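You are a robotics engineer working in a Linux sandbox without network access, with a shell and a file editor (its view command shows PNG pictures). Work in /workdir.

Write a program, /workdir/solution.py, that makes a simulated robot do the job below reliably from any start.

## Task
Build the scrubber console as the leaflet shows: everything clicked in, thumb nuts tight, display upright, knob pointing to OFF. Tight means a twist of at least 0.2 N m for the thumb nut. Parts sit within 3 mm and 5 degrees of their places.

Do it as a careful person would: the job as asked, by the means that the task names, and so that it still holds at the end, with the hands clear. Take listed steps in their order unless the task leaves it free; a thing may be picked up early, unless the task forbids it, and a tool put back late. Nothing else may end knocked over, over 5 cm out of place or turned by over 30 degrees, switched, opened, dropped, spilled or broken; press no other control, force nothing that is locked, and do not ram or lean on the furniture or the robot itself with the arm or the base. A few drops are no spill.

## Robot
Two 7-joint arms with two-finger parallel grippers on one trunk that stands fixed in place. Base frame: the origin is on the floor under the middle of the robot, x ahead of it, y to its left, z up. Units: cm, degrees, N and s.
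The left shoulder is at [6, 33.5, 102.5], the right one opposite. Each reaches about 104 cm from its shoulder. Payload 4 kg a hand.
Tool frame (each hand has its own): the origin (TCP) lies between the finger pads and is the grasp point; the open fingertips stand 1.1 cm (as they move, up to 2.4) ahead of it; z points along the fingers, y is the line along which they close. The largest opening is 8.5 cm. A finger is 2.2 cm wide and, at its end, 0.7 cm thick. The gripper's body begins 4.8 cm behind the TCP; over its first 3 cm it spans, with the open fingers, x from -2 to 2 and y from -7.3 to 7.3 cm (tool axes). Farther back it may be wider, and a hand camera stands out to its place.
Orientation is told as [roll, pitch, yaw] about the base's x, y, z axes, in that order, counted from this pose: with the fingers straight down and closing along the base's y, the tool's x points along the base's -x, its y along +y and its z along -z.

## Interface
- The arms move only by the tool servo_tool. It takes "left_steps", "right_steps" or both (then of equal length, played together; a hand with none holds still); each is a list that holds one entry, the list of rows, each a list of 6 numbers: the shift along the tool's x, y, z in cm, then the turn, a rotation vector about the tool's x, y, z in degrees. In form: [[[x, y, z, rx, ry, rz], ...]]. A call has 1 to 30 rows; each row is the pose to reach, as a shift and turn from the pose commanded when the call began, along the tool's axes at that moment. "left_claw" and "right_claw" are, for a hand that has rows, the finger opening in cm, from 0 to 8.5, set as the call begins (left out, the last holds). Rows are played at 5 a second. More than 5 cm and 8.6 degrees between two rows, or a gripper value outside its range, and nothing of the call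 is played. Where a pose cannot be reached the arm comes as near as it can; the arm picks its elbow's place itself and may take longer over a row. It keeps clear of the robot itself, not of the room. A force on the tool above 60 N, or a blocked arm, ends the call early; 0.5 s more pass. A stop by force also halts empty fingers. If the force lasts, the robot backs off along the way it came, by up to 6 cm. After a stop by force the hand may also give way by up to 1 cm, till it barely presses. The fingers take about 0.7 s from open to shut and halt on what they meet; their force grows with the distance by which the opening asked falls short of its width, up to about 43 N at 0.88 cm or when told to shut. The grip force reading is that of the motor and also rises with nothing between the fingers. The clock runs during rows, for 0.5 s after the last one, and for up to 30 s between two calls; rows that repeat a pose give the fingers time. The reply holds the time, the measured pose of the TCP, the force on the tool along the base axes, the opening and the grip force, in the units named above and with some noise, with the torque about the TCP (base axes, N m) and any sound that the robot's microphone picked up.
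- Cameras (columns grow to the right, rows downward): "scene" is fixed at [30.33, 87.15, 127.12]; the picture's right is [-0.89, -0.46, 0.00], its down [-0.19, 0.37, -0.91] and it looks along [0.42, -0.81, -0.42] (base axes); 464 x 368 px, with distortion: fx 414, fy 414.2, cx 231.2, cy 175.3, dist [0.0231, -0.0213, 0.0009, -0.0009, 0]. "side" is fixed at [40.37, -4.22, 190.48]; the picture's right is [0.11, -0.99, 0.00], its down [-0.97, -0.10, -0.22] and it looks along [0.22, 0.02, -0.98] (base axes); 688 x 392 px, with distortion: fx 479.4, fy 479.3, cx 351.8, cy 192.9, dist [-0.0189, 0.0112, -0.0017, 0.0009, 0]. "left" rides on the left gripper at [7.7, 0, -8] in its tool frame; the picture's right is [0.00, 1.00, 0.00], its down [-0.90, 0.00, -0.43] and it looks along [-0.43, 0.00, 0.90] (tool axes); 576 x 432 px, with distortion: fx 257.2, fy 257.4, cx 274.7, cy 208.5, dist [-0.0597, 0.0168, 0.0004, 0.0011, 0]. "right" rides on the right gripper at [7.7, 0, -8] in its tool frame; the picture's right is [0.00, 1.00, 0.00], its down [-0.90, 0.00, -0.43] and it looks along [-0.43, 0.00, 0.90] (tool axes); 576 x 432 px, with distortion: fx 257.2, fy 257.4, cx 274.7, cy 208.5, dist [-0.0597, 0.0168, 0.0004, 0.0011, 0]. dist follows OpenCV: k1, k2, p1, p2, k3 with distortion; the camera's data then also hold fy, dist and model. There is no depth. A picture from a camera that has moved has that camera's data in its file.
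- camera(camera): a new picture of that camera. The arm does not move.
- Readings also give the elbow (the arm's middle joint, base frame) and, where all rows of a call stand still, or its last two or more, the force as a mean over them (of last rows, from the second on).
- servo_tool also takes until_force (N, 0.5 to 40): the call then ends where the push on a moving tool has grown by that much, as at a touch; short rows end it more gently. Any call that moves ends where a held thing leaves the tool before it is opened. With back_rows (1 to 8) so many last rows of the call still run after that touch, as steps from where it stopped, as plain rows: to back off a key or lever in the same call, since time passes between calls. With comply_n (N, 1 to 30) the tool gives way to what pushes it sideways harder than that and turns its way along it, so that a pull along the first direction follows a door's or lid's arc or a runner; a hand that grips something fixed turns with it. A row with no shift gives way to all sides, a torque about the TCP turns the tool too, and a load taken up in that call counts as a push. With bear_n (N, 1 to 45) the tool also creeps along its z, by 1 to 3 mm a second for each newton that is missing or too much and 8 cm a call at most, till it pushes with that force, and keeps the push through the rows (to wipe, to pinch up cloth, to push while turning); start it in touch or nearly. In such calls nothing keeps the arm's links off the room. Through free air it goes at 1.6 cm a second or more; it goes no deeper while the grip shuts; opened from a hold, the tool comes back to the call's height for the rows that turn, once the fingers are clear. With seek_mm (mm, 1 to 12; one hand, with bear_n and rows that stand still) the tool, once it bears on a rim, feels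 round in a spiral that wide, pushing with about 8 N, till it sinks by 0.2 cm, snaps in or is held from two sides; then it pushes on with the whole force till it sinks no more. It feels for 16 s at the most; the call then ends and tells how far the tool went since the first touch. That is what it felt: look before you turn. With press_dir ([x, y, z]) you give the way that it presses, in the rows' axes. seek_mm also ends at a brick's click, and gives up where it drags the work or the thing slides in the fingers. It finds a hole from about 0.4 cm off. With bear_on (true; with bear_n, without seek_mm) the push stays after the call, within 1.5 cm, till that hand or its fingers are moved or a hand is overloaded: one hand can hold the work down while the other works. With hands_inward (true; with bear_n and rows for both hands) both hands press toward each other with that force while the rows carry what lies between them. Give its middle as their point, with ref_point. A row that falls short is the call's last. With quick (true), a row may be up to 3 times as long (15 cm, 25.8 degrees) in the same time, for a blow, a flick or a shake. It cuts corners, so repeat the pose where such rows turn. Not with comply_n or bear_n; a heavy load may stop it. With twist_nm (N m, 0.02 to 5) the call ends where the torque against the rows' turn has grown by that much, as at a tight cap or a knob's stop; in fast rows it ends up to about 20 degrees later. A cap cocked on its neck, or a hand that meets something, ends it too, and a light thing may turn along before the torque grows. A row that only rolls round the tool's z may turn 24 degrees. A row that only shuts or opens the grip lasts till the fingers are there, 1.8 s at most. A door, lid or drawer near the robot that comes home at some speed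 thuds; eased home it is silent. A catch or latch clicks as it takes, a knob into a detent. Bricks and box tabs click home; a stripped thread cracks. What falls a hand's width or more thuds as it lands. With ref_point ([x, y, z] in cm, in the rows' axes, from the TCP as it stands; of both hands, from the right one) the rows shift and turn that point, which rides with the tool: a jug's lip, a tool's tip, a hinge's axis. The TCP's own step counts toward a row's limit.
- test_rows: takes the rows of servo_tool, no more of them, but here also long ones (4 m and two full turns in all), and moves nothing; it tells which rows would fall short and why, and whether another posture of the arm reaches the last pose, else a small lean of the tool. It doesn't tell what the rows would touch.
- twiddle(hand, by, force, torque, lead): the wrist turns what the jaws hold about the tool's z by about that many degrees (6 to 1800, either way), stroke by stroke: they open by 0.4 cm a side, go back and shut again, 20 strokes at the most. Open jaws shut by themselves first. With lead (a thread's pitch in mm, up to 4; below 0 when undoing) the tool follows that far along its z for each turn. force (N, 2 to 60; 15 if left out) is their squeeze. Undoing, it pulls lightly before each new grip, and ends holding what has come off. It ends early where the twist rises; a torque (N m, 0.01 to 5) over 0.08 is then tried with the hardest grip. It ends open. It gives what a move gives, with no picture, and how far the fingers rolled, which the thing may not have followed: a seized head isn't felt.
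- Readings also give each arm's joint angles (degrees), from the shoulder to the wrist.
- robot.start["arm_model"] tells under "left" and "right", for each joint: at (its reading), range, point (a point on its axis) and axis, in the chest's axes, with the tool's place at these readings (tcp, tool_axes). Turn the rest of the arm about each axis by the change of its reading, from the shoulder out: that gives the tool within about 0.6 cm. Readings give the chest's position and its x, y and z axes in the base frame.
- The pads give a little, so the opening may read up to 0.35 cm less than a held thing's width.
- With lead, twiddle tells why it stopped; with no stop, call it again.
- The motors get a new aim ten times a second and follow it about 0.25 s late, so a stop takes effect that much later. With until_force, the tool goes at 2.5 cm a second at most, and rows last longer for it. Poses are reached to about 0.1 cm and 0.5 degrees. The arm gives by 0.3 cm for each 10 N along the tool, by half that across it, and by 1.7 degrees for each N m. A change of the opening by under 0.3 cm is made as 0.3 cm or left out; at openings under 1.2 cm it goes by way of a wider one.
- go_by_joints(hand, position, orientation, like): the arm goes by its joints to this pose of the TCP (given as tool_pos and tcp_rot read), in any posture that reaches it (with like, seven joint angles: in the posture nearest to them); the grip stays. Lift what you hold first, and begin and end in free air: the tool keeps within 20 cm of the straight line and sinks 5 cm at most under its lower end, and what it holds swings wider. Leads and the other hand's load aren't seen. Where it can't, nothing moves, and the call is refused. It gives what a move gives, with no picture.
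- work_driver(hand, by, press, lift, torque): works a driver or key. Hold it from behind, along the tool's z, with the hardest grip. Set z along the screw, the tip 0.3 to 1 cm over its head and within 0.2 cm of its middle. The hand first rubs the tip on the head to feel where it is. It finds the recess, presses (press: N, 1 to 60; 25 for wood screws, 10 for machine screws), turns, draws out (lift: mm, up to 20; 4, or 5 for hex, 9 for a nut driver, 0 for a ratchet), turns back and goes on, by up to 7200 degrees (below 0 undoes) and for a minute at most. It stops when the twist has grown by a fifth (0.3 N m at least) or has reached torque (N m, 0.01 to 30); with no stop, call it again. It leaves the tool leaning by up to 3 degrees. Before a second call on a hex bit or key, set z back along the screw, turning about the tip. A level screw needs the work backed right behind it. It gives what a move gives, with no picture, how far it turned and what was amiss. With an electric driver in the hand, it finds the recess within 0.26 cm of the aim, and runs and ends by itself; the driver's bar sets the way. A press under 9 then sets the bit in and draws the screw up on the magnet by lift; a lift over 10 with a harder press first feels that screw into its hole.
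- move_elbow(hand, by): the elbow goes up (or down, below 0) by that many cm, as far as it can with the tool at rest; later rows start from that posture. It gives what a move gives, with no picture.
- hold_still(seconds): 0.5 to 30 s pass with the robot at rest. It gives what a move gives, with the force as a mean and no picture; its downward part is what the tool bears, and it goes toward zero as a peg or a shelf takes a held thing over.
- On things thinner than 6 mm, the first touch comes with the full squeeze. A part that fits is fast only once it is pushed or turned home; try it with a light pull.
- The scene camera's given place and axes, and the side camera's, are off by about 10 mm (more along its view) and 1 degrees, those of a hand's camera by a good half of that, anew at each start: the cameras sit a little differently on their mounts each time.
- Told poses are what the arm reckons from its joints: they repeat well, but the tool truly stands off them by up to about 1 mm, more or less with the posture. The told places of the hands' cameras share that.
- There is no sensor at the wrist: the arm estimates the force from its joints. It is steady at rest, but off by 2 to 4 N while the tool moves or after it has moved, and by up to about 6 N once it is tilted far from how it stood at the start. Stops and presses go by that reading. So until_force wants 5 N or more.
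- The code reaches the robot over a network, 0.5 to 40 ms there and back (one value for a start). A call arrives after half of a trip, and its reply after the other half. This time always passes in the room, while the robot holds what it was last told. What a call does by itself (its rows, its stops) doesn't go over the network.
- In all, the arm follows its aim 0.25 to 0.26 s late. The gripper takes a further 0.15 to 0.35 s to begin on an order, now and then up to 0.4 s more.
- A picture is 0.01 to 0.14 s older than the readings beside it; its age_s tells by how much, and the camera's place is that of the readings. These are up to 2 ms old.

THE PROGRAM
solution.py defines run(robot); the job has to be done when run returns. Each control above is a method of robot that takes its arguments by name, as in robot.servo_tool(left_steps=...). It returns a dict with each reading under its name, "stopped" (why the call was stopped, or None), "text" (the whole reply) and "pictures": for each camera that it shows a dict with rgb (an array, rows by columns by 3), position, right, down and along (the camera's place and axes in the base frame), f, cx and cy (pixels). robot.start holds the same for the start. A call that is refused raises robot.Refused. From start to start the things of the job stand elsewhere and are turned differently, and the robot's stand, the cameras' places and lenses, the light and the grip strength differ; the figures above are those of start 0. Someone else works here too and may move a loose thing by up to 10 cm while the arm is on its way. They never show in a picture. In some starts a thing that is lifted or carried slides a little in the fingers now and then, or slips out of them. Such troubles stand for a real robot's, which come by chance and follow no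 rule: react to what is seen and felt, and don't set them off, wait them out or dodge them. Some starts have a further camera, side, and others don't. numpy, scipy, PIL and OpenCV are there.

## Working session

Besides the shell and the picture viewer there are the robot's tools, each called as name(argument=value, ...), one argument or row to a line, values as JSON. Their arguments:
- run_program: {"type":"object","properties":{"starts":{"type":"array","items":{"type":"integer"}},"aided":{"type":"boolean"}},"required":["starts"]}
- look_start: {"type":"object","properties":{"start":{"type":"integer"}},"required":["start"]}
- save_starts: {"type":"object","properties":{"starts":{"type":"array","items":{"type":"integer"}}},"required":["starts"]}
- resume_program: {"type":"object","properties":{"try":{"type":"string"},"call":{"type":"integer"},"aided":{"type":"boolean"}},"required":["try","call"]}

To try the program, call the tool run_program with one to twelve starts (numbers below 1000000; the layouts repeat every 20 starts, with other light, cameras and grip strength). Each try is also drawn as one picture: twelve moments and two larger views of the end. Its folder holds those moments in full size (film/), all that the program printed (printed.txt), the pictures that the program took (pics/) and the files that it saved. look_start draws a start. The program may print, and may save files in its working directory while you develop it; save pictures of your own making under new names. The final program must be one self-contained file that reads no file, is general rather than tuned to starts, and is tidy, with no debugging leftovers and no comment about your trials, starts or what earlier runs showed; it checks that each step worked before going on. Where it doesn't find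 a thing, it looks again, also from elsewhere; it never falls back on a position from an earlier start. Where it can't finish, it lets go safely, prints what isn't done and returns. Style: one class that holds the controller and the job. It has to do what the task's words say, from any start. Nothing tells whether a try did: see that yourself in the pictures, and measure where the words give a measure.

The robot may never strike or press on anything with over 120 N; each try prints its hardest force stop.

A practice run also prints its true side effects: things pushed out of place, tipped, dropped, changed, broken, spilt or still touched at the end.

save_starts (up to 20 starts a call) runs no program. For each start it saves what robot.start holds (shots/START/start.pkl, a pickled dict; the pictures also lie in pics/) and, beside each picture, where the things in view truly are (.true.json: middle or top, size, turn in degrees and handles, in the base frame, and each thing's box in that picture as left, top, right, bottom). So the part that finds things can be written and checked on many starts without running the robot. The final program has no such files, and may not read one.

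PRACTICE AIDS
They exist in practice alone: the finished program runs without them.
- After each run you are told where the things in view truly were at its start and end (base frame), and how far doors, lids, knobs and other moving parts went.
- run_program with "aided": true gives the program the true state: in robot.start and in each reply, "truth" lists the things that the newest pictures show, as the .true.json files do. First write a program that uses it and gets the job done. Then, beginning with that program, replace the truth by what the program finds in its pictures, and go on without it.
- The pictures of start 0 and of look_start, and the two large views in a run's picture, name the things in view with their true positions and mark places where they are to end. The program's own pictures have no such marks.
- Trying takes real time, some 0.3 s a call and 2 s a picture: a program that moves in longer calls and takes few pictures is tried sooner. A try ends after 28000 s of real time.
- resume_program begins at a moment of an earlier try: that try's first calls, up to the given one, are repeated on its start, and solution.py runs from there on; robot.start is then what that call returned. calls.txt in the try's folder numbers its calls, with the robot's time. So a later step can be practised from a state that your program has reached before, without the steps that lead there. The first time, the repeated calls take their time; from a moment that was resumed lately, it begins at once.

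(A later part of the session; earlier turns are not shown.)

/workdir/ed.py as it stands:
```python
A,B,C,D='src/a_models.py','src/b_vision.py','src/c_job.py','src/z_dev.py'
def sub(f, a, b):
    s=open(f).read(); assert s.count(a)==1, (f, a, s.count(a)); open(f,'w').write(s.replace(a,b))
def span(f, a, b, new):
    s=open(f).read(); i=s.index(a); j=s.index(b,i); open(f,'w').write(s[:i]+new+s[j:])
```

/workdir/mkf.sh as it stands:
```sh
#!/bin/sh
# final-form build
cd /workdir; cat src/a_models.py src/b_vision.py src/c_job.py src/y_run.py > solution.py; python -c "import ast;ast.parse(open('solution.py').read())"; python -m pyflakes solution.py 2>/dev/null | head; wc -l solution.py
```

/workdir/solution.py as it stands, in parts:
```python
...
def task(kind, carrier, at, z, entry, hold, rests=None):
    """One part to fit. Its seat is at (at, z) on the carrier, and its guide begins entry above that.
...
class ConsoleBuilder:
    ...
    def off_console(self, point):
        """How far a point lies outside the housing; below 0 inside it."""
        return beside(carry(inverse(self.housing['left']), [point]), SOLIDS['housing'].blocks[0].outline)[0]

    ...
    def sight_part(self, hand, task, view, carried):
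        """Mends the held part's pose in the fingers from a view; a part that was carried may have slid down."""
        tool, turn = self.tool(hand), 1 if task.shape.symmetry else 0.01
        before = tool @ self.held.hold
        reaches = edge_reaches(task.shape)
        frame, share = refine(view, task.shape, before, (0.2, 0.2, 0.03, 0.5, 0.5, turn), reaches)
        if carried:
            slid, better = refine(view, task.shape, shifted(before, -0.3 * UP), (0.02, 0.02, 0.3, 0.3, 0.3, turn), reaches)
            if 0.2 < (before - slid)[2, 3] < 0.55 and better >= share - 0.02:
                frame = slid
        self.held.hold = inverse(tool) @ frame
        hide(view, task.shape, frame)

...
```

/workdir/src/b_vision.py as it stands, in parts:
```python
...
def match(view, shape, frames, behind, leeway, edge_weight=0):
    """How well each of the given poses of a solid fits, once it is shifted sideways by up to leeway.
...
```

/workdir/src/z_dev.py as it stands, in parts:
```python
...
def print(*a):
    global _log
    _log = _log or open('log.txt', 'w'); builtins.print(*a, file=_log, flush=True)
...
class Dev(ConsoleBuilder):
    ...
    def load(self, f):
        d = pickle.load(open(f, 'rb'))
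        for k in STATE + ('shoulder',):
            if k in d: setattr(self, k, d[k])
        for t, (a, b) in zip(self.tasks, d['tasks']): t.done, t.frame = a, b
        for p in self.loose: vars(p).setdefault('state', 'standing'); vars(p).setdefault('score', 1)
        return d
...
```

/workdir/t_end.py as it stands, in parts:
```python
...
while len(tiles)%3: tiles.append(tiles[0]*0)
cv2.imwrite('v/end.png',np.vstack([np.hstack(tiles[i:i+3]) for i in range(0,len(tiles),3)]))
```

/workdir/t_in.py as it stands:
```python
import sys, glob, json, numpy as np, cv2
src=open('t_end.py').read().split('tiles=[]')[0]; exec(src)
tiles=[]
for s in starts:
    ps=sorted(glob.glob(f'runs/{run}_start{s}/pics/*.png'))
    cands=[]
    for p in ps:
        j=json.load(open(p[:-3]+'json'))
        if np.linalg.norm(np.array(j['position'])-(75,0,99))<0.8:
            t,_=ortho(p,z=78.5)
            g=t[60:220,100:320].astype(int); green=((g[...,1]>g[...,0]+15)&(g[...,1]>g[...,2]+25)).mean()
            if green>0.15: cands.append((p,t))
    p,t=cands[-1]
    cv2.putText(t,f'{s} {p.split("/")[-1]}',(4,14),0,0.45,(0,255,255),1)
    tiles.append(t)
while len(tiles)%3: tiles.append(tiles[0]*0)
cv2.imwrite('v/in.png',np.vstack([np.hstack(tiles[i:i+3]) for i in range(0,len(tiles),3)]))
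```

run_program(
  starts=[81,82,83,84,85,86,87,88,89,90,91,92],
  aided=false,
)

```text
start 81: the program ran to its end; ended at 1176 s after 564 calls; force stops 0; side effects: none; picture: runs/048_start81/film.png
truly, at the start (base frame, cm): relay board middle [84.8, -27.2, 75.2], turned -82.0 degrees; console fascia middle [78.6, 34.2, 75.0], turned -112.0 degrees; plug-in relay middle [60.0, 12.4, 75.3], turned -81.0 degrees; plug-in relay middle [59.7, 18.3, 75.3], turned -96.0 degrees; cartridge fuse middle [56.7, 27.0, 75.2], turned -74.0 degrees; cartridge fuse middle [61.2, 41.9, 75.2], turned -92.0 degrees; cartridge fuse middle [55.6, 22.6, 75.2], turned -83.0 degrees; thumb nut middle [74.0, -28.7, 74.7], turned -85.0 degrees; thumb nut middle [73.7, -21.1, 74.7], turned -102.0 degrees; push button middle [54.4, -28.2, 75.2], turned -121.0 degrees; push button middle [64.1, -25.6, 75.2], turned -107.0 degrees; push button middle [57.9, -38.0, 75.2], turned -65.0 degrees; signal lens middle [54.9, -13.8, 75.3], turned -65.0 degrees; signal lens middle [62.3, -18.6, 75.3], turned -99.0 degrees; stop button middle [66.2, -37.1, 76.0], turned -94.0 degrees; hour display middle [56.7, 3.2, 75.0], turned -112.0 degrees
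truly, at the end (base frame, cm): relay board middle [76.0, -0.1, 77.1], turned -90.0 degrees; console fascia middle [76.0, -0.1, 81.0], turned -90.0 degrees; plug-in relay middle [78.1, 5.3, 77.7], turned -91.0 degrees; plug-in relay middle [73.9, 5.3, 77.7], turned -90.0 degrees; cartridge fuse middle [79.1, -5.1, 77.6], turned -90.0 degrees; cartridge fuse middle [76.0, -5.1, 77.6], turned -91.0 degrees; cartridge fuse middle [72.9, -5.1, 77.6], turned -90.0 degrees; thumb nut middle [76.8, 11.2, 81.3], turned -91.0 degrees; thumb nut middle [76.8, -11.4, 81.3], turned -113.0 degrees; push button middle [71.5, 9.1, 80.6], turned -90.0 degrees; push button middle [71.5, 4.5, 80.6], turned -87.0 degrees; push button middle [71.5, -4.7, 80.6], turned -45.0 degrees; signal lens middle [81.4, 7.9, 80.7], turned -45.0 degrees; signal lens middle [81.4, -8.1, 80.7], turned -89.0 degrees; stop button middle [75.2, -0.1, 81.8], turned -65.0 degrees; hour display middle [81.0, -0.1, 80.6], turned -90.0 degrees
The nut: it has slipped out of the fingers.
The stop button: it has slipped out of the fingers.
The console is built.

start 82: the program ran to its end; ended at 1173 s after 549 calls; force stops 0; side effects: none; picture: runs/048_start82/film.png
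truly, at the start (base frame, cm): relay board middle [88.0, -31.3, 75.2], turned -65.0 degrees; console fascia middle [72.9, 35.6, 75.0], turned -91.0 degrees; plug-in relay middle [59.2, 14.0, 75.3], turned -102.0 degrees; plug-in relay middle [54.0, 8.3, 75.3], turned -91.0 degrees; cartridge fuse middle [54.7, 25.7, 75.2], turned -95.0 degrees; cartridge fuse middle [55.3, 30.3, 75.2], turned -64.0 degrees; cartridge fuse middle [55.4, 20.6, 75.2], turned -61.0 degrees; thumb nut middle [75.2, -24.6, 74.7], turned -92.0 degrees; thumb nut middle [65.2, -28.2, 74.7], turned -61.0 degrees; push button middle [54.7, -23.8, 75.2], turned -124.0 degrees; push button middle [63.0, -22.9, 75.2], turned -58.0 degrees; push button middle [60.9, -37.0, 75.2], turned -66.0 degrees; signal lens middle [55.9, -14.8, 75.3], turned -111.0 degrees; signal lens middle [63.4, -10.9, 75.3], turned -98.0 degrees; stop button middle [74.6, -39.6, 76.0], turned -70.0 degrees; hour display middle [60.3, 1.6, 75.0], turned -68.0 degrees
truly, at the end (base frame, cm): relay board middle [75.9, -0.1, 77.1], turned -90.0 degrees; console fascia middle [75.9, 0.0, 81.0], turned -90.0 degrees; plug-in relay middle [73.8, 5.3, 77.7], turned -90.0 degrees; plug-in relay middle [78.0, 5.3, 77.7], turned -90.0 degrees; cartridge fuse middle [72.8, -5.1, 77.6], turned -91.0 degrees; thumb nut middle [76.7, -11.4, 81.3], turned -121.0 degrees; thumb nut middle [76.8, 11.2, 81.3], turned -83.0 degrees; push button middle [71.4, 9.2, 80.6], turned -94.0 degrees; push button middle [71.4, 4.6, 80.6], turned -38.0 degrees; push button middle [71.4, -4.6, 80.6], turned -46.0 degrees; signal lens middle [81.3, 8.0, 80.7], turned -99.0 degrees; signal lens middle [81.3, -8.0, 80.7], turned -87.0 degrees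; stop button middle [75.1, 0.0, 81.8], turned -40.0 degrees; hour display middle [80.9, 0.0, 80.6], turned -90.0 degrees; water knob middle [71.4, -9.2, 81.7], turned -90.0 degrees
The purple lens: it has slipped out of the fingers.
The console is built.

start 83: the program ran to its end; ended at 1082 s after 513 calls; force stops 0; side effects: none; picture: runs/048_start83/film.png
truly, at the start (base frame, cm): relay board middle [82.8, -29.7, 75.2], turned -79.0 degrees; console fascia middle [80.9, 33.8, 75.0], turned -103.0 degrees; plug-in relay middle [60.2, 11.2, 75.3], turned -96.0 degrees; plug-in relay middle [62.0, 18.6, 75.3], turned -96.0 degrees; cartridge fuse middle [63.1, 30.7, 75.2], turned -100.0 degrees; cartridge fuse middle [65.5, 44.5, 75.2], turned -122.0 degrees; cartridge fuse middle [55.6, 26.9, 75.2], turned -55.0 degrees; thumb nut middle [65.7, -22.2, 74.7], turned -56.0 degrees; thumb nut middle [67.0, -30.0, 74.7], turned -68.0 degrees; push button middle [54.2, -21.8, 75.2], turned -68.0 degrees; push button middle [53.4, -14.6, 75.2], turned -84.0 degrees; push button middle [60.6, -35.6, 75.2], turned -121.0 degrees; signal lens middle [60.0, -17.0, 75.3], turned -64.0 degrees; signal lens middle [52.7, -2.9, 75.3], turned -87.0 degrees; stop button middle [70.4, -42.4, 76.0], turned -109.0 degrees; hour display middle [60.2, -0.4, 75.0], turned -92.0 degrees
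truly, at the end (base frame, cm): relay board middle [75.9, -0.1, 77.1], turned -90.0 degrees; console fascia middle [75.9, -0.1, 81.0], turned -90.0 degrees; plug-in relay middle [73.8, 5.3, 77.7], turned -90.0 degrees; plug-in relay middle [78.0, 5.3, 77.7], turned -90.0 degrees; cartridge fuse middle [79.0, -5.1, 77.6], turned -90.0 degrees; cartridge fuse middle [75.9, -5.1, 77.6], turned -90.0 degrees; cartridge fuse middle [72.8, -5.1, 77.6], turned -90.0 degrees; thumb nut middle [76.7, -11.4, 81.3], turned -80.0 degrees; thumb nut middle [76.8, 11.2, 81.3], turned -72.0 degrees; push button middle [71.4, 9.1, 80.6], turned -39.0 degrees; push button middle [71.4, 4.5, 80.6], turned -73.0 degrees; push button middle [71.4, -4.7, 80.6], turned -101.0 degrees; signal lens middle [81.3, 7.9, 80.7], turned -44.0 degrees; signal lens middle [81.3, -8.1, 80.7], turned -98.0 degrees; stop button middle [75.1, -0.1, 81.8], turned -69.0 degrees; hour display middle [80.9, -0.1, 80.6], turned -90.0 degrees
The console is built.

start 84: the program ran to its end; ended at 1055 s after 502 calls; force stops 0; side effects: none; picture: runs/048_start84/film.png
truly, at the start (base frame, cm): relay board middle [84.0, -29.9, 75.2], turned -75.0 degrees; console fascia middle [75.3, 36.1, 75.0], turned -92.0 degrees; plug-in relay middle [59.0, 12.3, 75.3], turned -106.0 degrees; plug-in relay middle [57.9, 18.2, 75.3], turned -105.0 degrees; cartridge fuse middle [56.0, 27.4, 75.2], turned -103.0 degrees; cartridge fuse middle [55.4, 31.5, 75.2], turned -49.0 degrees; cartridge fuse middle [60.2, 30.8, 75.2], turned -93.0 degrees; thumb nut middle [66.0, -19.1, 74.7], turned -58.0 degrees; thumb nut middle [67.7, -27.8, 74.7], turned -82.0 degrees; push button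 middle [60.9, -30.8, 75.2], turned -96.0 degrees; push button middle [63.1, -25.0, 75.2], turned -92.0 degrees; push button middle [71.2, -33.6, 75.2], turned -100.0 degrees; signal lens middle [55.0, -15.5, 75.3], turned -117.0 degrees; signal lens middle [56.5, -4.4, 75.3], turned -89.0 degrees; stop button middle [68.5, -41.6, 76.0], turned -78.0 degrees; hour display middle [57.3, 3.4, 75.0], turned -58.0 degrees
truly, at the end (base frame, cm): relay board middle [75.9, 0.0, 77.1], turned -90.0 degrees; console fascia middle [75.9, 0.0, 81.0], turned -90.0 degrees; plug-in relay middle [73.8, 5.4, 77.7], turned -90.0 degrees; plug-in relay middle [78.0, 5.4, 77.7], turned -90.0 degrees; cartridge fuse middle [79.0, -5.0, 77.6], turned -90.0 degrees; cartridge fuse middle [75.9, -5.0, 77.6], turned -90.0 degrees; cartridge fuse middle [72.8, -5.0, 77.6], turned -90.0 degrees; thumb nut middle [76.7, -11.3, 81.3], turned -68.0 degrees; thumb nut middle [76.8, 11.3, 81.3], turned -91.0 degrees; push button middle [71.4, 9.2, 80.6], turned -56.0 degrees; push button middle [71.4, 4.6, 80.6], turned -72.0 degrees; push button middle [71.5, -4.6, 80.6], turned -80.0 degrees; signal lens middle [81.3, 8.0, 80.7], turned -87.0 degrees; signal lens middle [81.4, -8.0, 80.7], turned -99.0 degrees; stop button middle [75.1, 0.0, 81.8], turned -38.0 degrees; hour display middle [80.9, 0.0, 80.6], turned -90.0 degrees
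The console is built.

start 85: the program ran to its end; ended at 1141 s after 553 calls; force stops 0; side effects: none; picture: runs/048_start85/film.png
truly, at the start (base frame, cm): relay board middle [82.1, -33.7, 75.2], turned -110.0 degrees; console fascia middle [76.9, 32.4, 75.0], turned -104.0 degrees; plug-in relay middle [60.7, 12.9, 75.3], turned -79.0 degrees; plug-in relay middle [55.6, 18.1, 75.3], turned -100.0 degrees; cartridge fuse middle [61.9, 34.6, 75.2], turned -100.0 degrees; cartridge fuse middle [62.9, 30.4, 75.2], turned -91.0 degrees; cartridge fuse middle [61.5, 24.7, 75.2], turned -122.0 degrees; thumb nut middle [69.3, -19.2, 74.7], turned -110.0 degrees; thumb nut middle [71.4, -25.2, 74.7], turned -80.0 degrees; push button middle [55.0, -25.7, 75.2], turned -86.0 degrees; push button middle [61.3, -26.2, 75.2], turned -58.0 degrees; push button middle [54.5, -33.8, 75.2], turned -123.0 degrees; signal lens middle [56.6, -16.2, 75.3], turned -85.0 degrees; signal lens middle [59.6, -7.7, 75.3], turned -114.0 degrees; stop button middle [69.2, -38.5, 76.0], turned -58.0 degrees; hour display middle [57.5, 1.2, 75.0], turned -95.0 degrees
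truly, at the end (base frame, cm): relay board middle [75.9, -0.1, 77.1], turned -90.0 degrees; console fascia middle [75.9, 0.0, 81.0], turned -90.0 degrees; plug-in relay middle [73.8, 5.3, 77.7], turned -90.0 degrees; plug-in relay middle [78.0, 5.3, 77.7], turned -90.0 degrees; cartridge fuse middle [79.0, -5.1, 77.6], turned -90.0 degrees; cartridge fuse middle [75.9, -5.1, 77.6], turned -90.0 degrees; cartridge fuse middle [72.8, -5.1, 77.6], turned -90.0 degrees; thumb nut middle [76.8, -11.4, 81.3], turned -133.0 degrees; thumb nut middle [76.8, 11.2, 81.3], turned -90.0 degrees; push button middle [71.4, 9.2, 80.6], turned -55.0 degrees; push button middle [71.4, 4.6, 80.6], turned -38.0 degrees; push button middle [71.4, -4.6, 80.6], turned -102.0 degrees; signal lens middle [81.3, 8.0, 80.7], turned -65.0 degrees; signal lens middle [81.3, -8.0, 80.7], turned -125.0 degrees; stop button middle [75.1, 0.0, 81.8], turned -27.0 degrees; hour display middle [80.9, 0.0, 80.6], turned -90.0 degrees
The relay: it does not go into its seat.
The console is built.

start 86: the program ran to its end; ended at 1058 s after 493 calls; force stops 0; side effects: none; picture: runs/048_start86/film.png
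truly, at the start (base frame, cm): relay board middle [82.1, -29.3, 75.2], turned -125.0 degrees; console fascia middle [73.1, 33.8, 75.0], turned -87.0 degrees; plug-in relay middle [57.8, 9.8, 75.3], turned -88.0 degrees; plug-in relay middle [56.1, 20.6, 75.3], turned -105.0 degrees; cartridge fuse middle [59.1, 32.4, 75.2], turned -69.0 degrees; cartridge fuse middle [58.4, 39.3, 75.2], turned -90.0 degrees; cartridge fuse middle [63.4, 16.0, 75.2], turned -82.0 degrees; thumb nut middle [65.7, -21.5, 74.7], turned -81.0 degrees; thumb nut middle [64.9, -31.0, 74.7], turned -96.0 degrees; push button middle [57.1, -30.8, 75.2], turned -76.0 degrees; push button middle [58.7, -25.1, 75.2], turned -87.0 degrees; push button middle [55.4, -37.5, 75.2], turned -88.0 degrees; signal lens middle [61.6, -17.0, 75.3], turned -91.0 degrees; signal lens middle [55.1, -4.1, 75.3], turned -94.0 degrees; stop button middle [66.3, -38.1, 76.0], turned -88.0 degrees; hour display middle [60.6, -1.9, 75.0], turned -82.0 degrees
truly, at the end (base frame, cm): relay board middle [75.9, 0.0, 77.1], turned -90.0 degrees; console fascia middle [76.0, 0.0, 81.0], turned -90.0 degrees; plug-in relay middle [73.8, 5.4, 77.7], turned -90.0 degrees; plug-in relay middle [78.0, 5.4, 77.7], turned -90.0 degrees; cartridge fuse middle [79.0, -5.0, 77.6], turned -90.0 degrees; cartridge fuse middle [75.9, -5.0, 77.6], turned -90.0 degrees; cartridge fuse middle [72.8, -5.0, 77.6], turned -90.0 degrees; thumb nut middle [76.8, -11.4, 81.3], turned -103.0 degrees; thumb nut middle [76.8, 11.2, 81.3], turned -94.0 degrees; push button middle [71.5, 9.2, 80.6], turned -26.0 degrees; push button middle [71.5, 4.6, 80.6], turned -66.0 degrees; push button middle [71.5, -4.6, 80.6], turned -68.0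 degrees; signal lens middle [81.4, 8.0, 80.7], turned -71.0 degrees; signal lens middle [81.4, -8.0, 80.7], turned -104.0 degrees; stop button middle [75.2, 0.0, 81.8], turned -58.0 degrees; hour display middle [81.0, 0.0, 80.6], turned -90.0 degrees
The console is built.

start 87: the program ran to its end; ended at 1125 s after 545 calls; force stops 0; side effects: none; picture: runs/048_start87/film.png
truly, at the start (base frame, cm): relay board middle [82.9, -29.4, 75.2], turned -102.0 degrees; console fascia middle [74.9, 33.1, 75.0], turned -86.0 degrees; plug-in relay middle [60.2, 10.3, 75.3], turned -97.0 degrees; plug-in relay middle [61.9, 20.7, 75.3], turned -95.0 degrees; cartridge fuse middle [62.1, 29.9, 75.2], turned -96.0 degrees; cartridge fuse middle [53.5, 35.6, 75.2], turned -81.0 degrees; cartridge fuse middle [55.3, 18.1, 75.2], turned -90.0 degrees; thumb nut middle [72.9, -27.5, 74.7], turned -87.0 degrees; thumb nut middle [67.4, -18.9, 74.7], turned -100.0 degrees; push button middle [66.2, -30.4, 75.2], turned -89.0 degrees; push button middle [60.8, -27.7, 75.2], turned -115.0 degrees; push button middle [63.6, -36.7, 75.2], turned -54.0 degrees; signal lens middle [55.6, -8.3, 75.3], turned -88.0 degrees; signal lens middle [61.8, -1.1, 75.3], turned -108.0 degrees; stop button middle [70.8, -40.1, 76.0], turned -118.0 degrees; hour display middle [56.4, 1.6, 75.0], turned -94.0 degrees
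truly, at the end (base frame, cm): relay board middle [75.9, -0.1, 77.1], turned -90.0 degrees; console fascia middle [75.9, -0.1, 81.0], turned -90.0 degrees; plug-in relay middle [78.0, 5.3, 77.7], turned -90.0 degrees; plug-in relay middle [73.8, 5.3, 77.7], turned -90.0 degrees; cartridge fuse middle [79.0, -5.1, 77.6], turned -90.0 degrees; cartridge fuse middle [75.9, -5.1, 77.6], turned -90.0 degrees; cartridge fuse middle [72.8, -5.1, 77.6], turned -90.0 degrees; thumb nut middle [76.8, -11.4, 81.3], turned -112.0 degrees; thumb nut middle [76.8, 11.2, 81.3], turned -169.0 degrees; push button middle [71.4, 9.1, 80.6], turned -49.0 degrees; push button middle [71.4, 4.5, 80.6], turned -94.0 degrees; push button middle [71.4, -4.7, 80.6], turned -35.0 degrees; signal lens middle [81.3, 7.9, 80.7], turned -67.0 degrees; signal lens middle [81.3, -8.1, 80.7], turned -118.0 degrees; stop button middle [75.1, -0.1, 81.8], turned -78.0 degrees; hour display middle [80.9, -0.1, 80.6], turned -90.0 degrees
The relay: it does not go into its seat.
The console is built.

start 88: the program ran to its end; ended at 1076 s after 503 calls; force stops 0; side effects: none; picture: runs/048_start88/film.png
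truly, at the start (base frame, cm): relay board middle [81.3, -31.8, 75.2], turned -104.0 degrees; console fascia middle [79.1, 34.5, 75.0], turned -71.0 degrees; plug-in relay middle [59.9, 13.4, 75.3], turned -85.0 degrees; plug-in relay middle [54.6, 14.7, 75.3], turned -86.0 degrees; cartridge fuse middle [59.9, 32.6, 75.2], turned -56.0 degrees; cartridge fuse middle [64.1, 29.2, 75.2], turned -106.0 degrees; cartridge fuse middle [64.2, 22.8, 75.2], turned -56.0 degrees; thumb nut middle [65.8, -19.9, 74.7], turned -98.0 degrees; thumb nut middle [65.5, -30.9, 74.7], turned -69.0 degrees; push button middle [54.8, -19.0, 75.2], turned -118.0 degrees; push button middle [60.3, -29.3, 75.2], turned -65.0 degrees; push button middle [58.6, -36.5, 75.2], turned -75.0 degrees; signal lens middle [70.2, -20.8, 75.3], turned -75.0 degrees; signal lens middle [57.0, -8.9, 75.3], turned -85.0 degrees; stop button middle [68.4, -39.8, 76.0], turned -63.0 degrees; hour display middle [59.8, 2.8, 75.0], turned -104.0 degrees
truly, at the end (base frame, cm): relay board middle [75.9, -0.1, 77.1], turned -90.0 degrees; console fascia middle [75.9, 0.0, 81.0], turned -90.0 degrees; plug-in relay middle [73.8, 5.3, 77.7], turned -90.0 degrees; cartridge fuse middle [79.0, -5.1, 77.6], turned -90.0 degrees; cartridge fuse middle [75.9, -5.1, 77.6], turned -90.0 degrees; cartridge fuse middle [72.8, -5.1, 77.6], turned -91.0 degrees; thumb nut middle [76.7, -11.4, 81.3], turned -122.0 degrees; thumb nut middle [76.8, 11.2, 81.3], turned -70.0 degrees; push button middle [71.4, 9.2, 80.6], turned -98.0 degrees; push button middle [71.4, 4.6, 80.6], turned -35.0 degrees; push button middle [71.4, -4.6, 80.6], turned -54.0 degrees; signal lens middle [81.3, 8.0, 80.7], turned -55.0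 degrees; signal lens middle [81.3, -8.0, 80.7], turned -95.0 degrees; stop button middle [75.1, 0.0, 81.8], turned -23.0 degrees; hour display middle [80.9, 0.0, 80.6], turned -90.0 degrees; water knob middle [71.4, -9.2, 81.7], turned -90.0 degrees
The console is built.

start 89: the program ran to its end; ended at 1242 s after 604 calls; force stops 0; side effects: none; picture: runs/048_start89/film.png
truly, at the start (base frame, cm): relay board middle [80.1, -31.9, 75.2], turned -114.0 degrees; console fascia middle [74.5, 31.2, 75.0], turned -83.0 degrees; plug-in relay middle [55.5, 10.9, 75.3], turned -49.0 degrees; plug-in relay middle [60.6, 20.9, 75.3], turned -91.0 degrees; cartridge fuse middle [53.2, 24.3, 75.2], turned -62.0 degrees; cartridge fuse middle [54.7, 36.6, 75.2], turned -74.0 degrees; cartridge fuse middle [58.4, 27.4, 75.2], turned -99.0 degrees; thumb nut middle [65.0, -26.0, 74.7], turned -104.0 degrees; thumb nut middle [67.3, -33.1, 74.7], turned -100.0 degrees; push button middle [55.0, -24.9, 75.2], turned -83.0 degrees; push button middle [53.6, -19.6, 75.2], turned -98.0 degrees; push button middle [60.4, -35.5, 75.2], turned -84.0 degrees; signal lens middle [69.2, -18.6, 75.3], turned -97.0 degrees; signal lens middle [61.7, -17.6, 75.3], turned -83.0 degrees; stop button middle [66.5, -42.4, 76.0], turned -103.0 degrees; hour display middle [60.1, -1.1, 75.0], turned -56.0 degrees
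truly, at the end (base frame, cm): relay board middle [75.9, -0.1, 77.1], turned -90.0 degrees; console fascia middle [75.9, -0.1, 81.0], turned -90.0 degrees; plug-in relay middle [78.0, 5.3, 77.7], turned -91.0 degrees; plug-in relay middle [73.8, 5.3, 77.7], turned -90.0 degrees; cartridge fuse middle [75.9, -5.1, 77.6], turned -90.0 degrees; cartridge fuse middle [72.8, -5.1, 77.6], turned -90.0 degrees; thumb nut middle [76.8, -11.4, 81.3], turned -127.0 degrees; thumb nut middle [76.8, 11.2, 81.3], turned -102.0 degrees; push button middle [71.4, 9.1, 80.6], turned -43.0 degrees; push button middle [71.4, 4.5, 80.6], turned -89.0 degrees; push button middle [71.4, -4.7, 80.6], turned 35.0 degrees; signal lens middle [81.3, 7.9, 80.7], turned -76.0 degrees; signal lens middle [81.3, -8.1, 80.7], turned -83.0 degrees; stop button middle [75.1, -0.1, 81.8], turned -63.0 degrees; hour display middle [80.9, -0.1, 80.6], turned -90.0 degrees; water knob middle [71.4, -9.3, 81.7], turned -90.0 degrees
The relay: it does not go into its seat.
The white button: it has slipped out of the fingers.
The console is built.

start 90: the program ran to its end; ended at 1118 s after 551 calls; force stops 0; side effects: none; picture: runs/048_start90/film.png
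truly, at the start (base frame, cm): relay board middle [82.2, -34.4, 75.2], turned -73.0 degrees; console fascia middle [74.6, 34.8, 75.0], turned -81.0 degrees; plug-in relay middle [54.6, 8.2, 75.3], turned -86.0 degrees; plug-in relay middle [62.0, 10.8, 75.3], turned -113.0 degrees; cartridge fuse middle [54.6, 32.0, 75.2], turned -87.0 degrees; cartridge fuse middle [54.9, 39.1, 75.2], turned -123.0 degrees; cartridge fuse middle [58.0, 23.8, 75.2], turned -76.0 degrees; thumb nut middle [77.5, -20.2, 74.7], turned -67.0 degrees; thumb nut middle [65.8, -23.6, 74.7], turned -99.0 degrees; push button middle [55.3, -29.4, 75.2], turned -94.0 degrees; push button middle [59.9, -23.9, 75.2], turned -82.0 degrees; push button middle [58.3, -36.5, 75.2], turned -98.0 degrees; signal lens middle [58.9, -18.6, 75.3], turned -120.0 degrees; signal lens middle [59.1, -11.9, 75.3], turned -84.0 degrees; stop button middle [68.4, -36.8, 76.0], turned -97.0 degrees; hour display middle [60.1, -0.4, 75.0], turned -89.0 degrees
truly, at the end (base frame, cm): relay board middle [75.9, 0.0, 77.1], turned -90.0 degrees; console fascia middle [76.0, 0.0, 81.0], turned -90.0 degrees; plug-in relay middle [78.0, 5.4, 77.7], turned -90.0 degrees; plug-in relay middle [73.8, 5.4, 77.7], turned -90.0 degrees; cartridge fuse middle [79.0, -5.0, 77.6], turned -90.0 degrees; cartridge fuse middle [75.9, -5.0, 77.6], turned -90.0 degrees; cartridge fuse middle [72.8, -5.0, 77.6], turned -90.0 degrees; thumb nut middle [76.8, 11.3, 81.3], turned -80.0 degrees; thumb nut middle [76.7, -11.3, 81.3], turned -113.0 degrees; push button middle [71.5, 9.2, 80.6], turned -54.0 degrees; push button middle [71.5, 4.6, 80.6], turned -62.0 degrees; push button middle [71.5, -4.6, 80.6], turned -79.0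 degrees; signal lens middle [81.4, 8.0, 80.7], turned -99.0 degrees; signal lens middle [81.4, -8.0, 80.7], turned -83.0 degrees; stop button middle [75.2, 0.0, 81.8], turned -67.0 degrees; hour display middle [81.0, 0.0, 80.6], turned -90.0 degrees
The relay: it does not go into its seat.
The console is built.

start 91: the program ran to its end; ended at 1058 s after 501 calls; force stops 0; side effects: none; picture: runs/048_start91/film.png
truly, at the start (base frame, cm): relay board middle [85.8, -29.0, 75.2], turned -81.0 degrees; console fascia middle [80.2, 35.8, 75.0], turned -111.0 degrees; plug-in relay middle [61.2, 8.8, 75.3], turned -106.0 degrees; plug-in relay middle [56.0, 14.1, 75.3], turned -71.0 degrees; cartridge fuse middle [56.3, 26.2, 75.2], turned -70.0 degrees; cartridge fuse middle [64.0, 33.9, 75.2], turned -80.0 degrees; cartridge fuse middle [64.4, 20.9, 75.2], turned -89.0 degrees; thumb nut middle [74.4, -22.3, 74.7], turned -67.0 degrees; thumb nut middle [69.8, -29.3, 74.7], turned -115.0 degrees; push button middle [53.7, -25.8, 75.2], turned -89.0 degrees; push button middle [54.9, -17.3, 75.2], turned -52.0 degrees; push button middle [73.9, -41.5, 75.2], turned -55.0 degrees; signal lens middle [67.2, -22.3, 75.3], turned -74.0 degrees; signal lens middle [61.1, -17.4, 75.3], turned -60.0 degrees; stop button middle [74.7, -34.9, 76.0], turned -99.0 degrees; hour display middle [55.9, -3.2, 75.0], turned -93.0 degrees
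truly, at the end (base frame, cm): relay board middle [75.9, -0.1, 77.1], turned -90.0 degrees; console fascia middle [75.9, 0.0, 81.0], turned -90.0 degrees; plug-in relay middle [73.8, 5.3, 77.7], turned -90.0 degrees; plug-in relay middle [78.0, 5.3, 77.7], turned -90.0 degrees; cartridge fuse middle [79.0, -5.1, 77.6], turned -91.0 degrees; cartridge fuse middle [75.9, -5.1, 77.6], turned -90.0 degrees; cartridge fuse middle [72.8, -5.1, 77.6], turned -90.0 degrees; thumb nut middle [76.7, -11.4, 81.3], turned -89.0 degrees; thumb nut middle [76.8, 11.2, 81.3], turned -117.0 degrees; push button middle [71.4, 9.2, 80.6], turned -50.0 degrees; push button middle [71.4, 4.6, 80.6], turned -42.0 degrees; push button middle [71.4, -4.6, 80.6], turned -25.0 degrees; signal lens middle [81.3, 8.0, 80.7], turned -54.0 degrees; signal lens middle [81.3, -8.0, 80.7], turned -60.0 degrees; stop button middle [75.1, 0.0, 81.8], turned -70.0 degrees; hour display middle [80.9, 0.0, 80.6], turned -90.0 degrees
The console is built.

start 92: the program ran to its end; ended at 1088 s after 518 calls; force stops 0; side effects: none; picture: runs/048_start92/film.png
truly, at the start (base frame, cm): relay board middle [89.2, -32.7, 75.2], turned -83.0 degrees; console fascia middle [79.4, 35.2, 75.0], turned -107.0 degrees; plug-in relay middle [56.5, 12.1, 75.3], turned -92.0 degrees; plug-in relay middle [59.3, 18.8, 75.3], turned -105.0 degrees; cartridge fuse middle [57.8, 31.9, 75.2], turned -63.0 degrees; cartridge fuse middle [63.4, 36.3, 75.2], turned -76.0 degrees; cartridge fuse middle [65.6, 25.3, 75.2], turned -90.0 degrees; thumb nut middle [76.6, -19.9, 74.7], turned -87.0 degrees; thumb nut middle [75.3, -28.6, 74.7], turned -118.0 degrees; push button middle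 [58.0, -31.1, 75.2], turned -66.0 degrees; push button middle [67.5, -22.3, 75.2], turned -100.0 degrees; push button middle [68.8, -28.7, 75.2], turned -72.0 degrees; signal lens middle [56.1, -18.0, 75.3], turned -108.0 degrees; signal lens middle [62.1, -10.5, 75.3], turned -109.0 degrees; stop button middle [70.0, -41.6, 76.0], turned -80.0 degrees; hour display middle [59.6, 0.2, 75.0], turned -53.0 degrees
truly, at the end (base frame, cm): relay board middle [75.9, -0.1, 77.1], turned -90.0 degrees; console fascia middle [75.9, 0.0, 81.0], turned -90.0 degrees; plug-in relay middle [73.8, 5.3, 77.7], turned -91.0 degrees; cartridge fuse middle [79.0, -5.1, 77.6], turned -90.0 degrees; cartridge fuse middle [75.9, -5.1, 77.6], turned -90.0 degrees; cartridge fuse middle [72.8, -5.1, 77.6], turned -90.0 degrees; thumb nut middle [76.8, -11.4, 81.3], turned -100.0 degrees; thumb nut middle [76.8, 11.2, 81.3], turned -122.0 degrees; push button middle [71.5, 9.2, 80.6], turned -25.0 degrees; push button middle [71.4, 4.6, 80.6], turned -80.0 degrees; push button middle [71.4, -4.6, 80.6], turned -52.0 degrees; signal lens middle [81.4, 8.0, 80.7], turned -77.0 degrees; signal lens middle [81.3, -8.0, 80.7], turned -108.0 degrees; stop button middle [75.1, 0.0, 81.8], turned -40.0 degrees; hour display middle [80.9, 0.0, 80.6], turned -90.0 degrees; water knob middle [71.4, -9.2, 81.7], turned -90.0 degrees
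The console is built.
```

```bash
cd /workdir && cp solution.py final_048.py && python t_in.py 048 81 82 83 84 85 86 87 88 89 90 91 92 && python t_end.py 048 81 82 83 84 85 86 87 88 89 90 91 92 && python - <<'EOF'
import cv2, glob, json, numpy as np
a,b=cv2.imread('v/in.png'),cv2.imread('v/end.png')
cv2.imwrite('v/b.png',cv2.resize(np.hstack([a,b]),None,fx=0.62,fy=0.62,interpolation=cv2.INTER_AREA))
rows=[]
for s in (85,87,89,90):
    ps=sorted(glob.glob(f'runs/048_start{s}/pics/*.png'),key=lambda p:int(p.split('/')[-1].split('_')[0]))
    J=[json.load(open(p[:-3]+'json')) for p in ps]
    near=[i for i,j in enumerate(J) if 70<j['position'][0]<86 and 0<j['position'][1]<11 and 86<j['position'][2]<93.5 and i>20]
    run=next(i for i in near if all(i+k in near for k in range(4)))
    t=[]
    for i in range(run-1,run+4):
        im=cv2.imread(ps[i]); h,w=im.shape[:2]; cx,cy=int(J[i]['cx']),int(J[i]['cy'])
        c=cv2.resize(im[max(0,cy-40):cy+160,cx-100:cx+100],(240,240)); cv2.putText(c,f'{s} {ps[i].split("/")[-1]}',(3,12),0,0.4,(0,255,255)); t.append(c)
    rows.append(np.hstack(t))
cv2.imwrite('v/a.png',np.vstack(rows))
EOF
```

```text
(no output)
```

View /workdir/v/a.png

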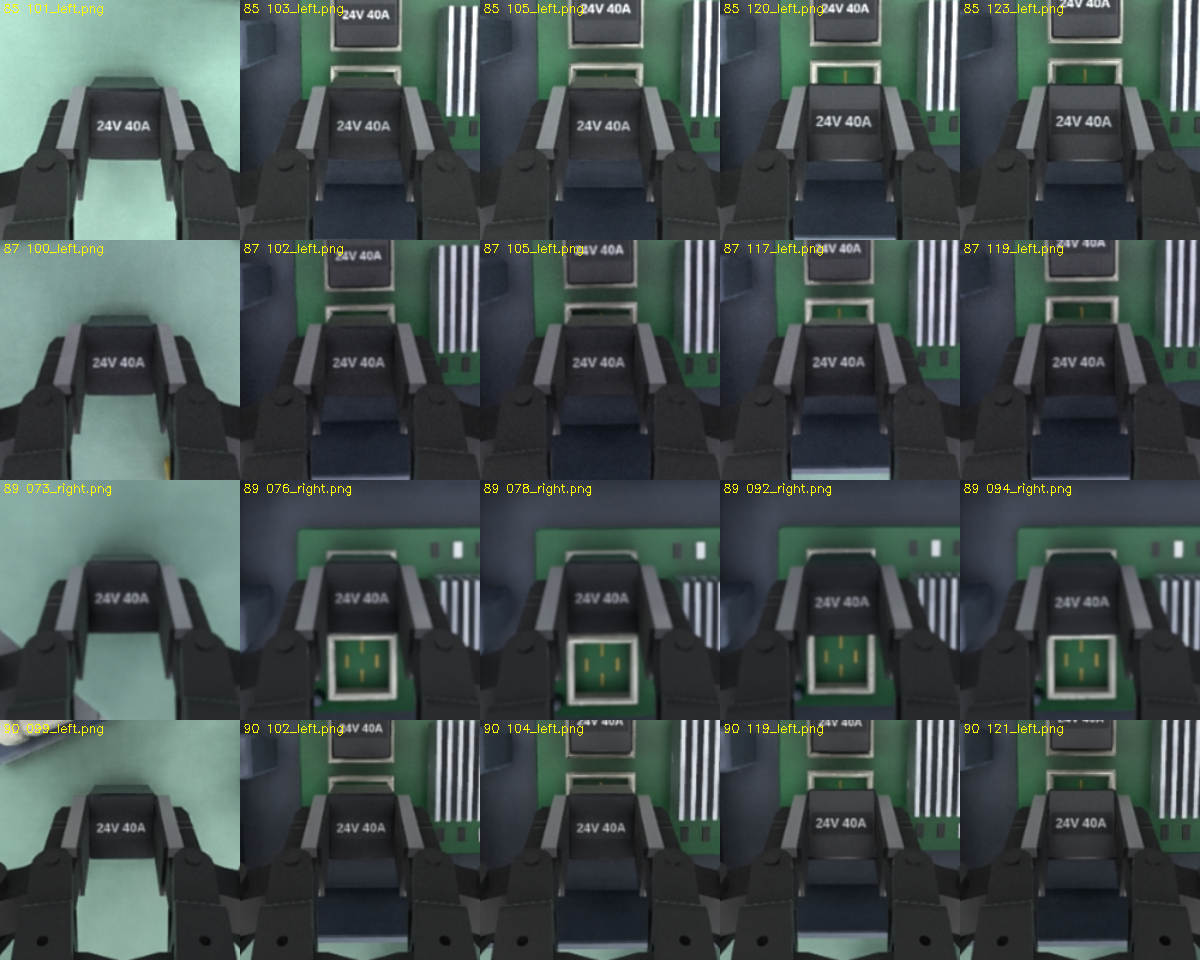

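View /workdir/v/b.png

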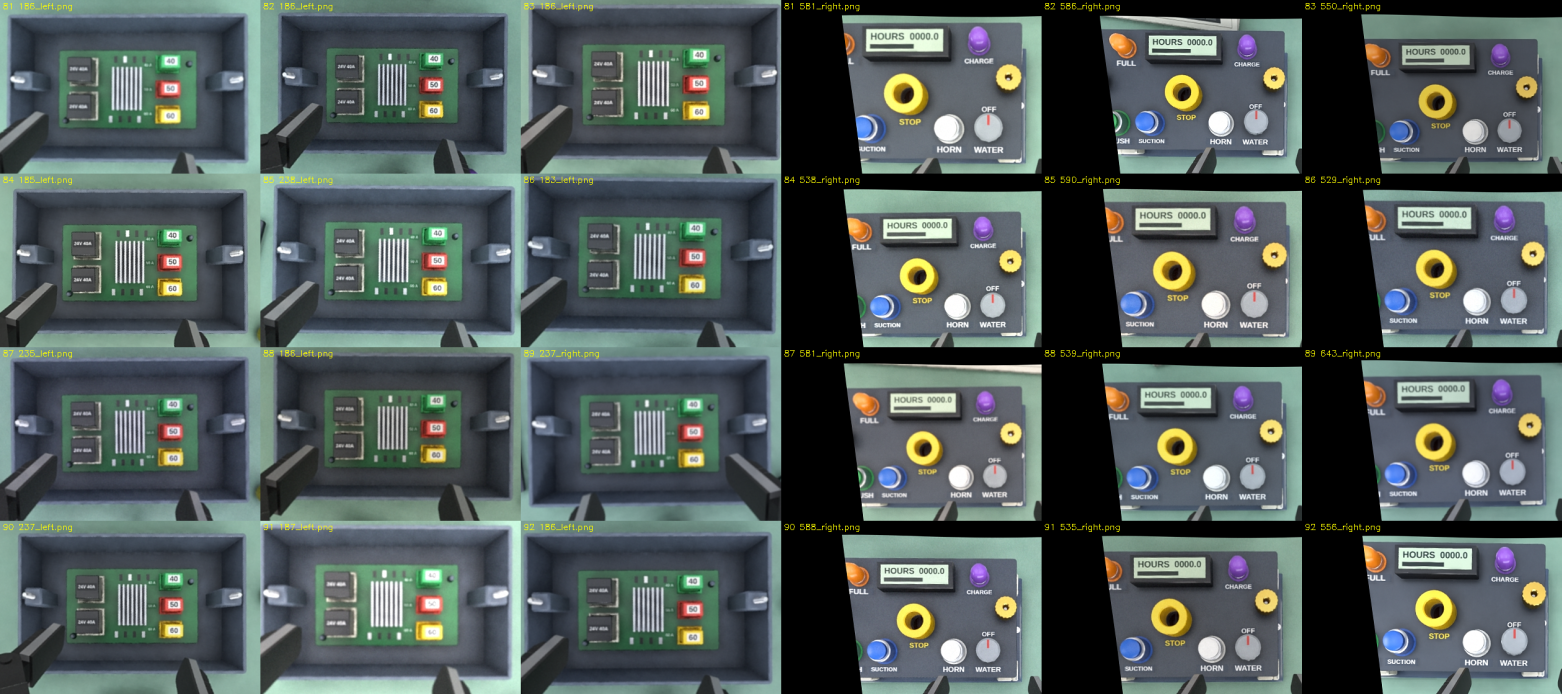

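```bash
cd /workdir && cat > t_rel.py <<'EOF'
import glob, re, numpy as np, collections
for run in ('042','043','044','047'):
    rows=collections.defaultdict(list)
    for f in sorted(glob.glob(f'runs/{run}_start*/log.txt')):
        k=0
        for l in open(f):
            if l.startswith('close'): k=0
            m=re.match(r'sight (relay|\w+ fuse) mid \[(.*?)\] yaw.*moved \[(.*?)\] share (\S+) true \[\(\[(.*?)\], \S+, (\d+)\)',l)
            if m:
                mid,mv,tr=[np.array(x.replace(',',' ').split(),float) for x in (m[2],m[3],m[5])]
                if k<3 and int(m[6])<3: rows[m[1].split()[-1],k].append((mv[0],mid[0]-tr[0],mv[1],mid[1]-tr[1]))
                k+=1
    for key in sorted(rows):
        a=np.array(rows[key])
        print(run,key,len(a),'moved x mean %.2f sd %.2f max %.2f | err x mean %.2f sd %.2f  n>0.2: %d | err y sd %.2f'%(a[:,0].mean(),a[:,0].std(),abs(a[:,0]).max(),a[:,1].mean(),a[:,1].std(),(abs(a[:,1])>0.2).sum(),a[:,3].std()))
EOF
python t_rel.py; sed -n '/^def find_edges/,/^def find_plate/p' src/b_vision.py
```

```text
042 ('fuse', 0) 38 moved x mean -0.01 sd 0.03 max 0.07 | err x mean -0.02 sd 0.08  n>0.2: 0 | err y sd 0.07
042 ('fuse', 1) 36 moved x mean 0.02 sd 0.03 max 0.13 | err x mean -0.01 sd 0.07  n>0.2: 0 | err y sd 0.05
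042 ('fuse', 2) 36 moved x mean -0.00 sd 0.02 max 0.04 | err x mean -0.01 sd 0.06  n>0.2: 0 | err y sd 0.05
042 ('relay', 0) 25 moved x mean -0.01 sd 0.02 max 0.06 | err x mean -0.02 sd 0.08  n>0.2: 0 | err y sd 0.06
042 ('relay', 1) 23 moved x mean -0.02 sd 0.07 max 0.14 | err x mean -0.01 sd 0.11  n>0.2: 2 | err y sd 0.07
042 ('relay', 2) 23 moved x mean 0.06 sd 0.08 max 0.18 | err x mean 0.05 sd 0.12  n>0.2: 4 | err y sd 0.06
043 ('fuse', 0) 48 moved x mean -0.01 sd 0.03 max 0.09 | err x mean -0.02 sd 0.10  n>0.2: 3 | err y sd 0.06
043 ('fuse', 1) 35 moved x mean 0.01 sd 0.03 max 0.07 | err x mean -0.01 sd 0.08  n>0.2: 1 | err y sd 0.07
043 ('fuse', 2) 35 moved x mean -0.00 sd 0.02 max 0.06 | err x mean -0.01 sd 0.09  n>0.2: 1 | err y sd 0.06
043 ('relay', 0) 32 moved x mean -0.01 sd 0.02 max 0.06 | err x mean 0.01 sd 0.10  n>0.2: 2 | err y sd 0.06
043 ('relay', 1) 24 moved x mean 0.02 sd 0.08 max 0.16 | err x mean 0.02 sd 0.16  n>0.2: 5 | err y sd 0.07
043 ('relay', 2) 24 moved x mean 0.05 sd 0.05 max 0.13 | err x mean 0.06 sd 0.16  n>0.2: 7 | err y sd 0.07
044 ('fuse', 0) 48 moved x mean -0.00 sd 0.03 max 0.08 | err x mean -0.06 sd 0.07  n>0.2: 1 | err y sd 0.07
044 ('fuse', 1) 36 moved x mean 0.01 sd 0.03 max 0.08 | err x mean -0.05 sd 0.07  n>0.2: 3 | err y sd 0.08
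044 ('fuse', 2) 36 moved x mean -0.00 sd 0.02 max 0.06 | err x mean -0.05 sd 0.08  n>0.2: 1 | err y sd 0.07
044 ('relay', 0) 35 moved x mean -0.02 sd 0.04 max 0.10 | err x mean -0.05 sd 0.09  n>0.2: 2 | err y sd 0.06
044 ('relay', 1) 23 moved x mean 0.04 sd 0.08 max 0.19 | err x mean -0.01 sd 0.10  n>0.2: 1 | err y sd 0.07
044 ('relay', 2) 23 moved x mean 0.03 sd 0.08 max 0.20 | err x mean 0.02 sd 0.14  n>0.2: 4 | err y sd 0.07
047 ('fuse', 0) 49 moved x mean -0.01 sd 0.03 max 0.09 | err x mean -0.02 sd 0.07  n>0.2: 2 | err y sd 0.06
047 ('fuse', 1) 36 moved x mean 0.01 sd 0.02 max 0.05 | err x mean -0.02 sd 0.06  n>0.2: 0 | err y sd 0.04
047 ('fuse', 2) 36 moved x mean -0.00 sd 0.02 max 0.06 | err x mean -0.01 sd 0.07  n>0.2: 0 | err y sd 0.05
047 ('relay', 0) 35 moved x mean -0.01 sd 0.03 max 0.07 | err x mean -0.02 sd 0.08  n>0.2: 2 | err y sd 0.05
047 ('relay', 1) 26 moved x mean 0.01 sd 0.07 max 0.17 | err x mean -0.02 sd 0.11  n>0.2: 3 | err y sd 0.05
047 ('relay', 2) 26 moved x mean 0.03 sd 0.06 max 0.18 | err x mean 0.01 sd 0.13  n>0.2: 3 | err y sd 0.06
def find_edges(view, shape, frame, camera, reach):
    """For each sharp edge point of a solid that is in sight, where the picture shows that edge."""
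    view = Record(**{**vars(view), 'frame': camera})
    points = carry(frame, shape.points)
    at = project(view, points)
    along = project(view, points + 0.01 * np.cross((0, 0, 1), shape.normals) @ frame[:3, :3].T) - at
    normal = along[:, ::-1] * (1, -1) / (np.linalg.norm(along, axis=1, keepdims=True) + 1e-9)
    normal *= np.sign(np.sum((project(view, points + 0.01 * shape.normals @ frame[:3, :3].T) - at) * normal, 1))[:, None]

    def sample(image, offsets, way=cv2.INTER_NEAREST, zoom=1, border=0):
        where = ((at[:, None] + np.asarray(offsets)[None, :, None] * normal[:, None]) * zoom).astype(np.float32)
        return cv2.remap(image, where[..., 0], where[..., 1], way, borderValue=border)
    inner, outer = sample(draw(view, shape, frame, size=np.array(view.shape) * 2, zoom=2), (-1, 1), zoom=2).T.astype(int)
    visible = ((inner - 1) // 2 == shape.owner) & (outer < inner)
    visible &= sample(view.hidden, (-2, 0, 2), border=1).max(1) == 0

    offsets = np.arange(-reach - 1, reach + 1.01, 0.25)
    profile = sample(view.rgb, offsets, cv2.INTER_CUBIC)
    tints = np.minimum([(0, 0, 0)] + [np.array(COLOURS[b.colour]) * k for b in shape.blocks for k in (0.6, 1)], view.ceiling)
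    contrast = np.where(outer[:, None] > 0, tints[outer], profile[:, -4:].mean(1)) - tints[inner]
    visible &= np.linalg.norm(contrast, axis=1) > 25
    contrast /= np.linalg.norm(contrast, axis=1, keepdims=True) + 1e-9
    level = np.einsum('nsc,nc->ns', profile, contrast)
    slope, offsets = level[:, 4:] - level[:, :-4], offsets[2:-2]
    peak = (slope[:, 1:-1] >= slope[:, :-2]) & (slope[:, 1:-1] >= slope[:, 2:])
    k = np.argmax(peak * slope[:, 1:-1] * np.exp(-0.5 * (offsets[1:-1] / reach) ** 2), axis=1) + 1
    a, b, c = (slope[np.arange(len(k)), k + i] for i in (-1, 0, 1))
    found = visible & (b >= a) & (b >= c) & (b > 5)
    offset = offsets[k] + 0.125 * (a - c) / np.minimum(a - 2 * b + c, -1e-6)
    return Record(points=shape.points[found], pixels=(at + offset[:, None] * normal)[found], normals=normal[found],
                  expected=visible.sum())


def fit_edges(views, shape, place, spread, reaches):
    """Least squares fit of a solid's edges to some views.

    Place(x, view) gives the poses of the solid and the camera for the unknowns x, which are
    expected within spread of 0. Returns x and the share of the edges that lie where they should.
    """
    spread = np.asarray(spread, float)
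    x = np.zeros(len(spread))
    for reach in reaches:
        edges = [find_edges(view, shape, *place(x, view), reach) for view in views]

        def misses(at):
            rows = []
            for view, e in zip(views, edges):
                frame, camera = place(at, view)
                rows.append(np.sum((project(view, carry(frame, e.points), camera) - e.pixels) * e.normals, 1))
            return np.concatenate(rows)
        miss = misses(x)
        slopes = np.array([(misses(x + d) - miss) * 1e3 for d in np.diag(spread) * 1e-3]).T
        step = np.zeros(len(x))
        for width in (1.0, 0.6, 0.35, 0.25):
            weights = 1 / (1 + ((miss + slopes @ step) / (width * reach)) ** 2)
            weighted = slopes.T * weights
            step = -np.linalg.solve(weighted @ slopes + np.eye(len(x)), weighted @ miss + x / spread)
        x = x + step * spread
    return x, np.sum(abs(misses(x)) < 0.8) / max(sum(e.expected for e in edges), 12)


def edge_reaches(shape):
    """How many pixels away to look for a solid's edges, round by round."""
    return (5, 3, 2, 1.5) if shape.radius > 4 else (3, 2, 1.5)


def refine(view, shape, frame, spread, reaches=(3, 2, 1.5), axes=None):
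    """A solid's pose corrected by its edges, within spread along and about its own or the given axes."""
    pivot = pose(carry(frame, (0, 0, shape.size[2])))
    pivot[:3, :3] = (frame if axes is None else axes)[:3, :3]
    local = inverse(pivot) @ frame

    def place(x, seen):
        return pivot @ pose(x[:3], x[3:]) @ local, seen.frame
    x, share = fit_edges([view], shape, place, spread, reaches)
    frame = place(x, view)[0]
    pointed = follow_pointer(view, frame) if shape is SOLIDS['knob'] else None
    return frame if pointed is None else pointed, share


def find_plate(view, shape, behind):
```

```bash
cd /workdir && python - <<'EOF'
from ed import *
sub(C,'''        """Mends the held part's pose in the fingers from a view; a part that was carried may have slid down."""
''','''        """Mends the held part's pose in the fingers from a view; a part that was carried may have slid down.

        A black part does not stand out against the console, so there only a slide is believed.
        """
''')
sub(C,'''(0.2, 0.2, 0.03, 0.5, 0.5, turn), reaches)
        if carried:
''','''(0.2, 0.2, 0.03, 0.5, 0.5, turn), reaches)
        if task.shape.colour == 'black' and self.off_console(before[:3, 3]) < 0:
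            frame = before
        if carried:
''')
EOF
./mkf.sh && cp solution.py cand_049.py && diff final_048.py solution.py
```

```text
1619 solution.py
1384c1384,1387
<         """Mends the held part's pose in the fingers from a view; a part that was carried may have slid down."""
---
>         """Mends the held part's pose in the fingers from a view; a part that was carried may have slid down.
> 
>         A black part does not stand out against the console, so there only a slide is believed.
>         """
1388a1392,1393
>         if task.shape.colour == 'black' and self.off_console(before[:3, 3]) < 0:
>             frame = before
```

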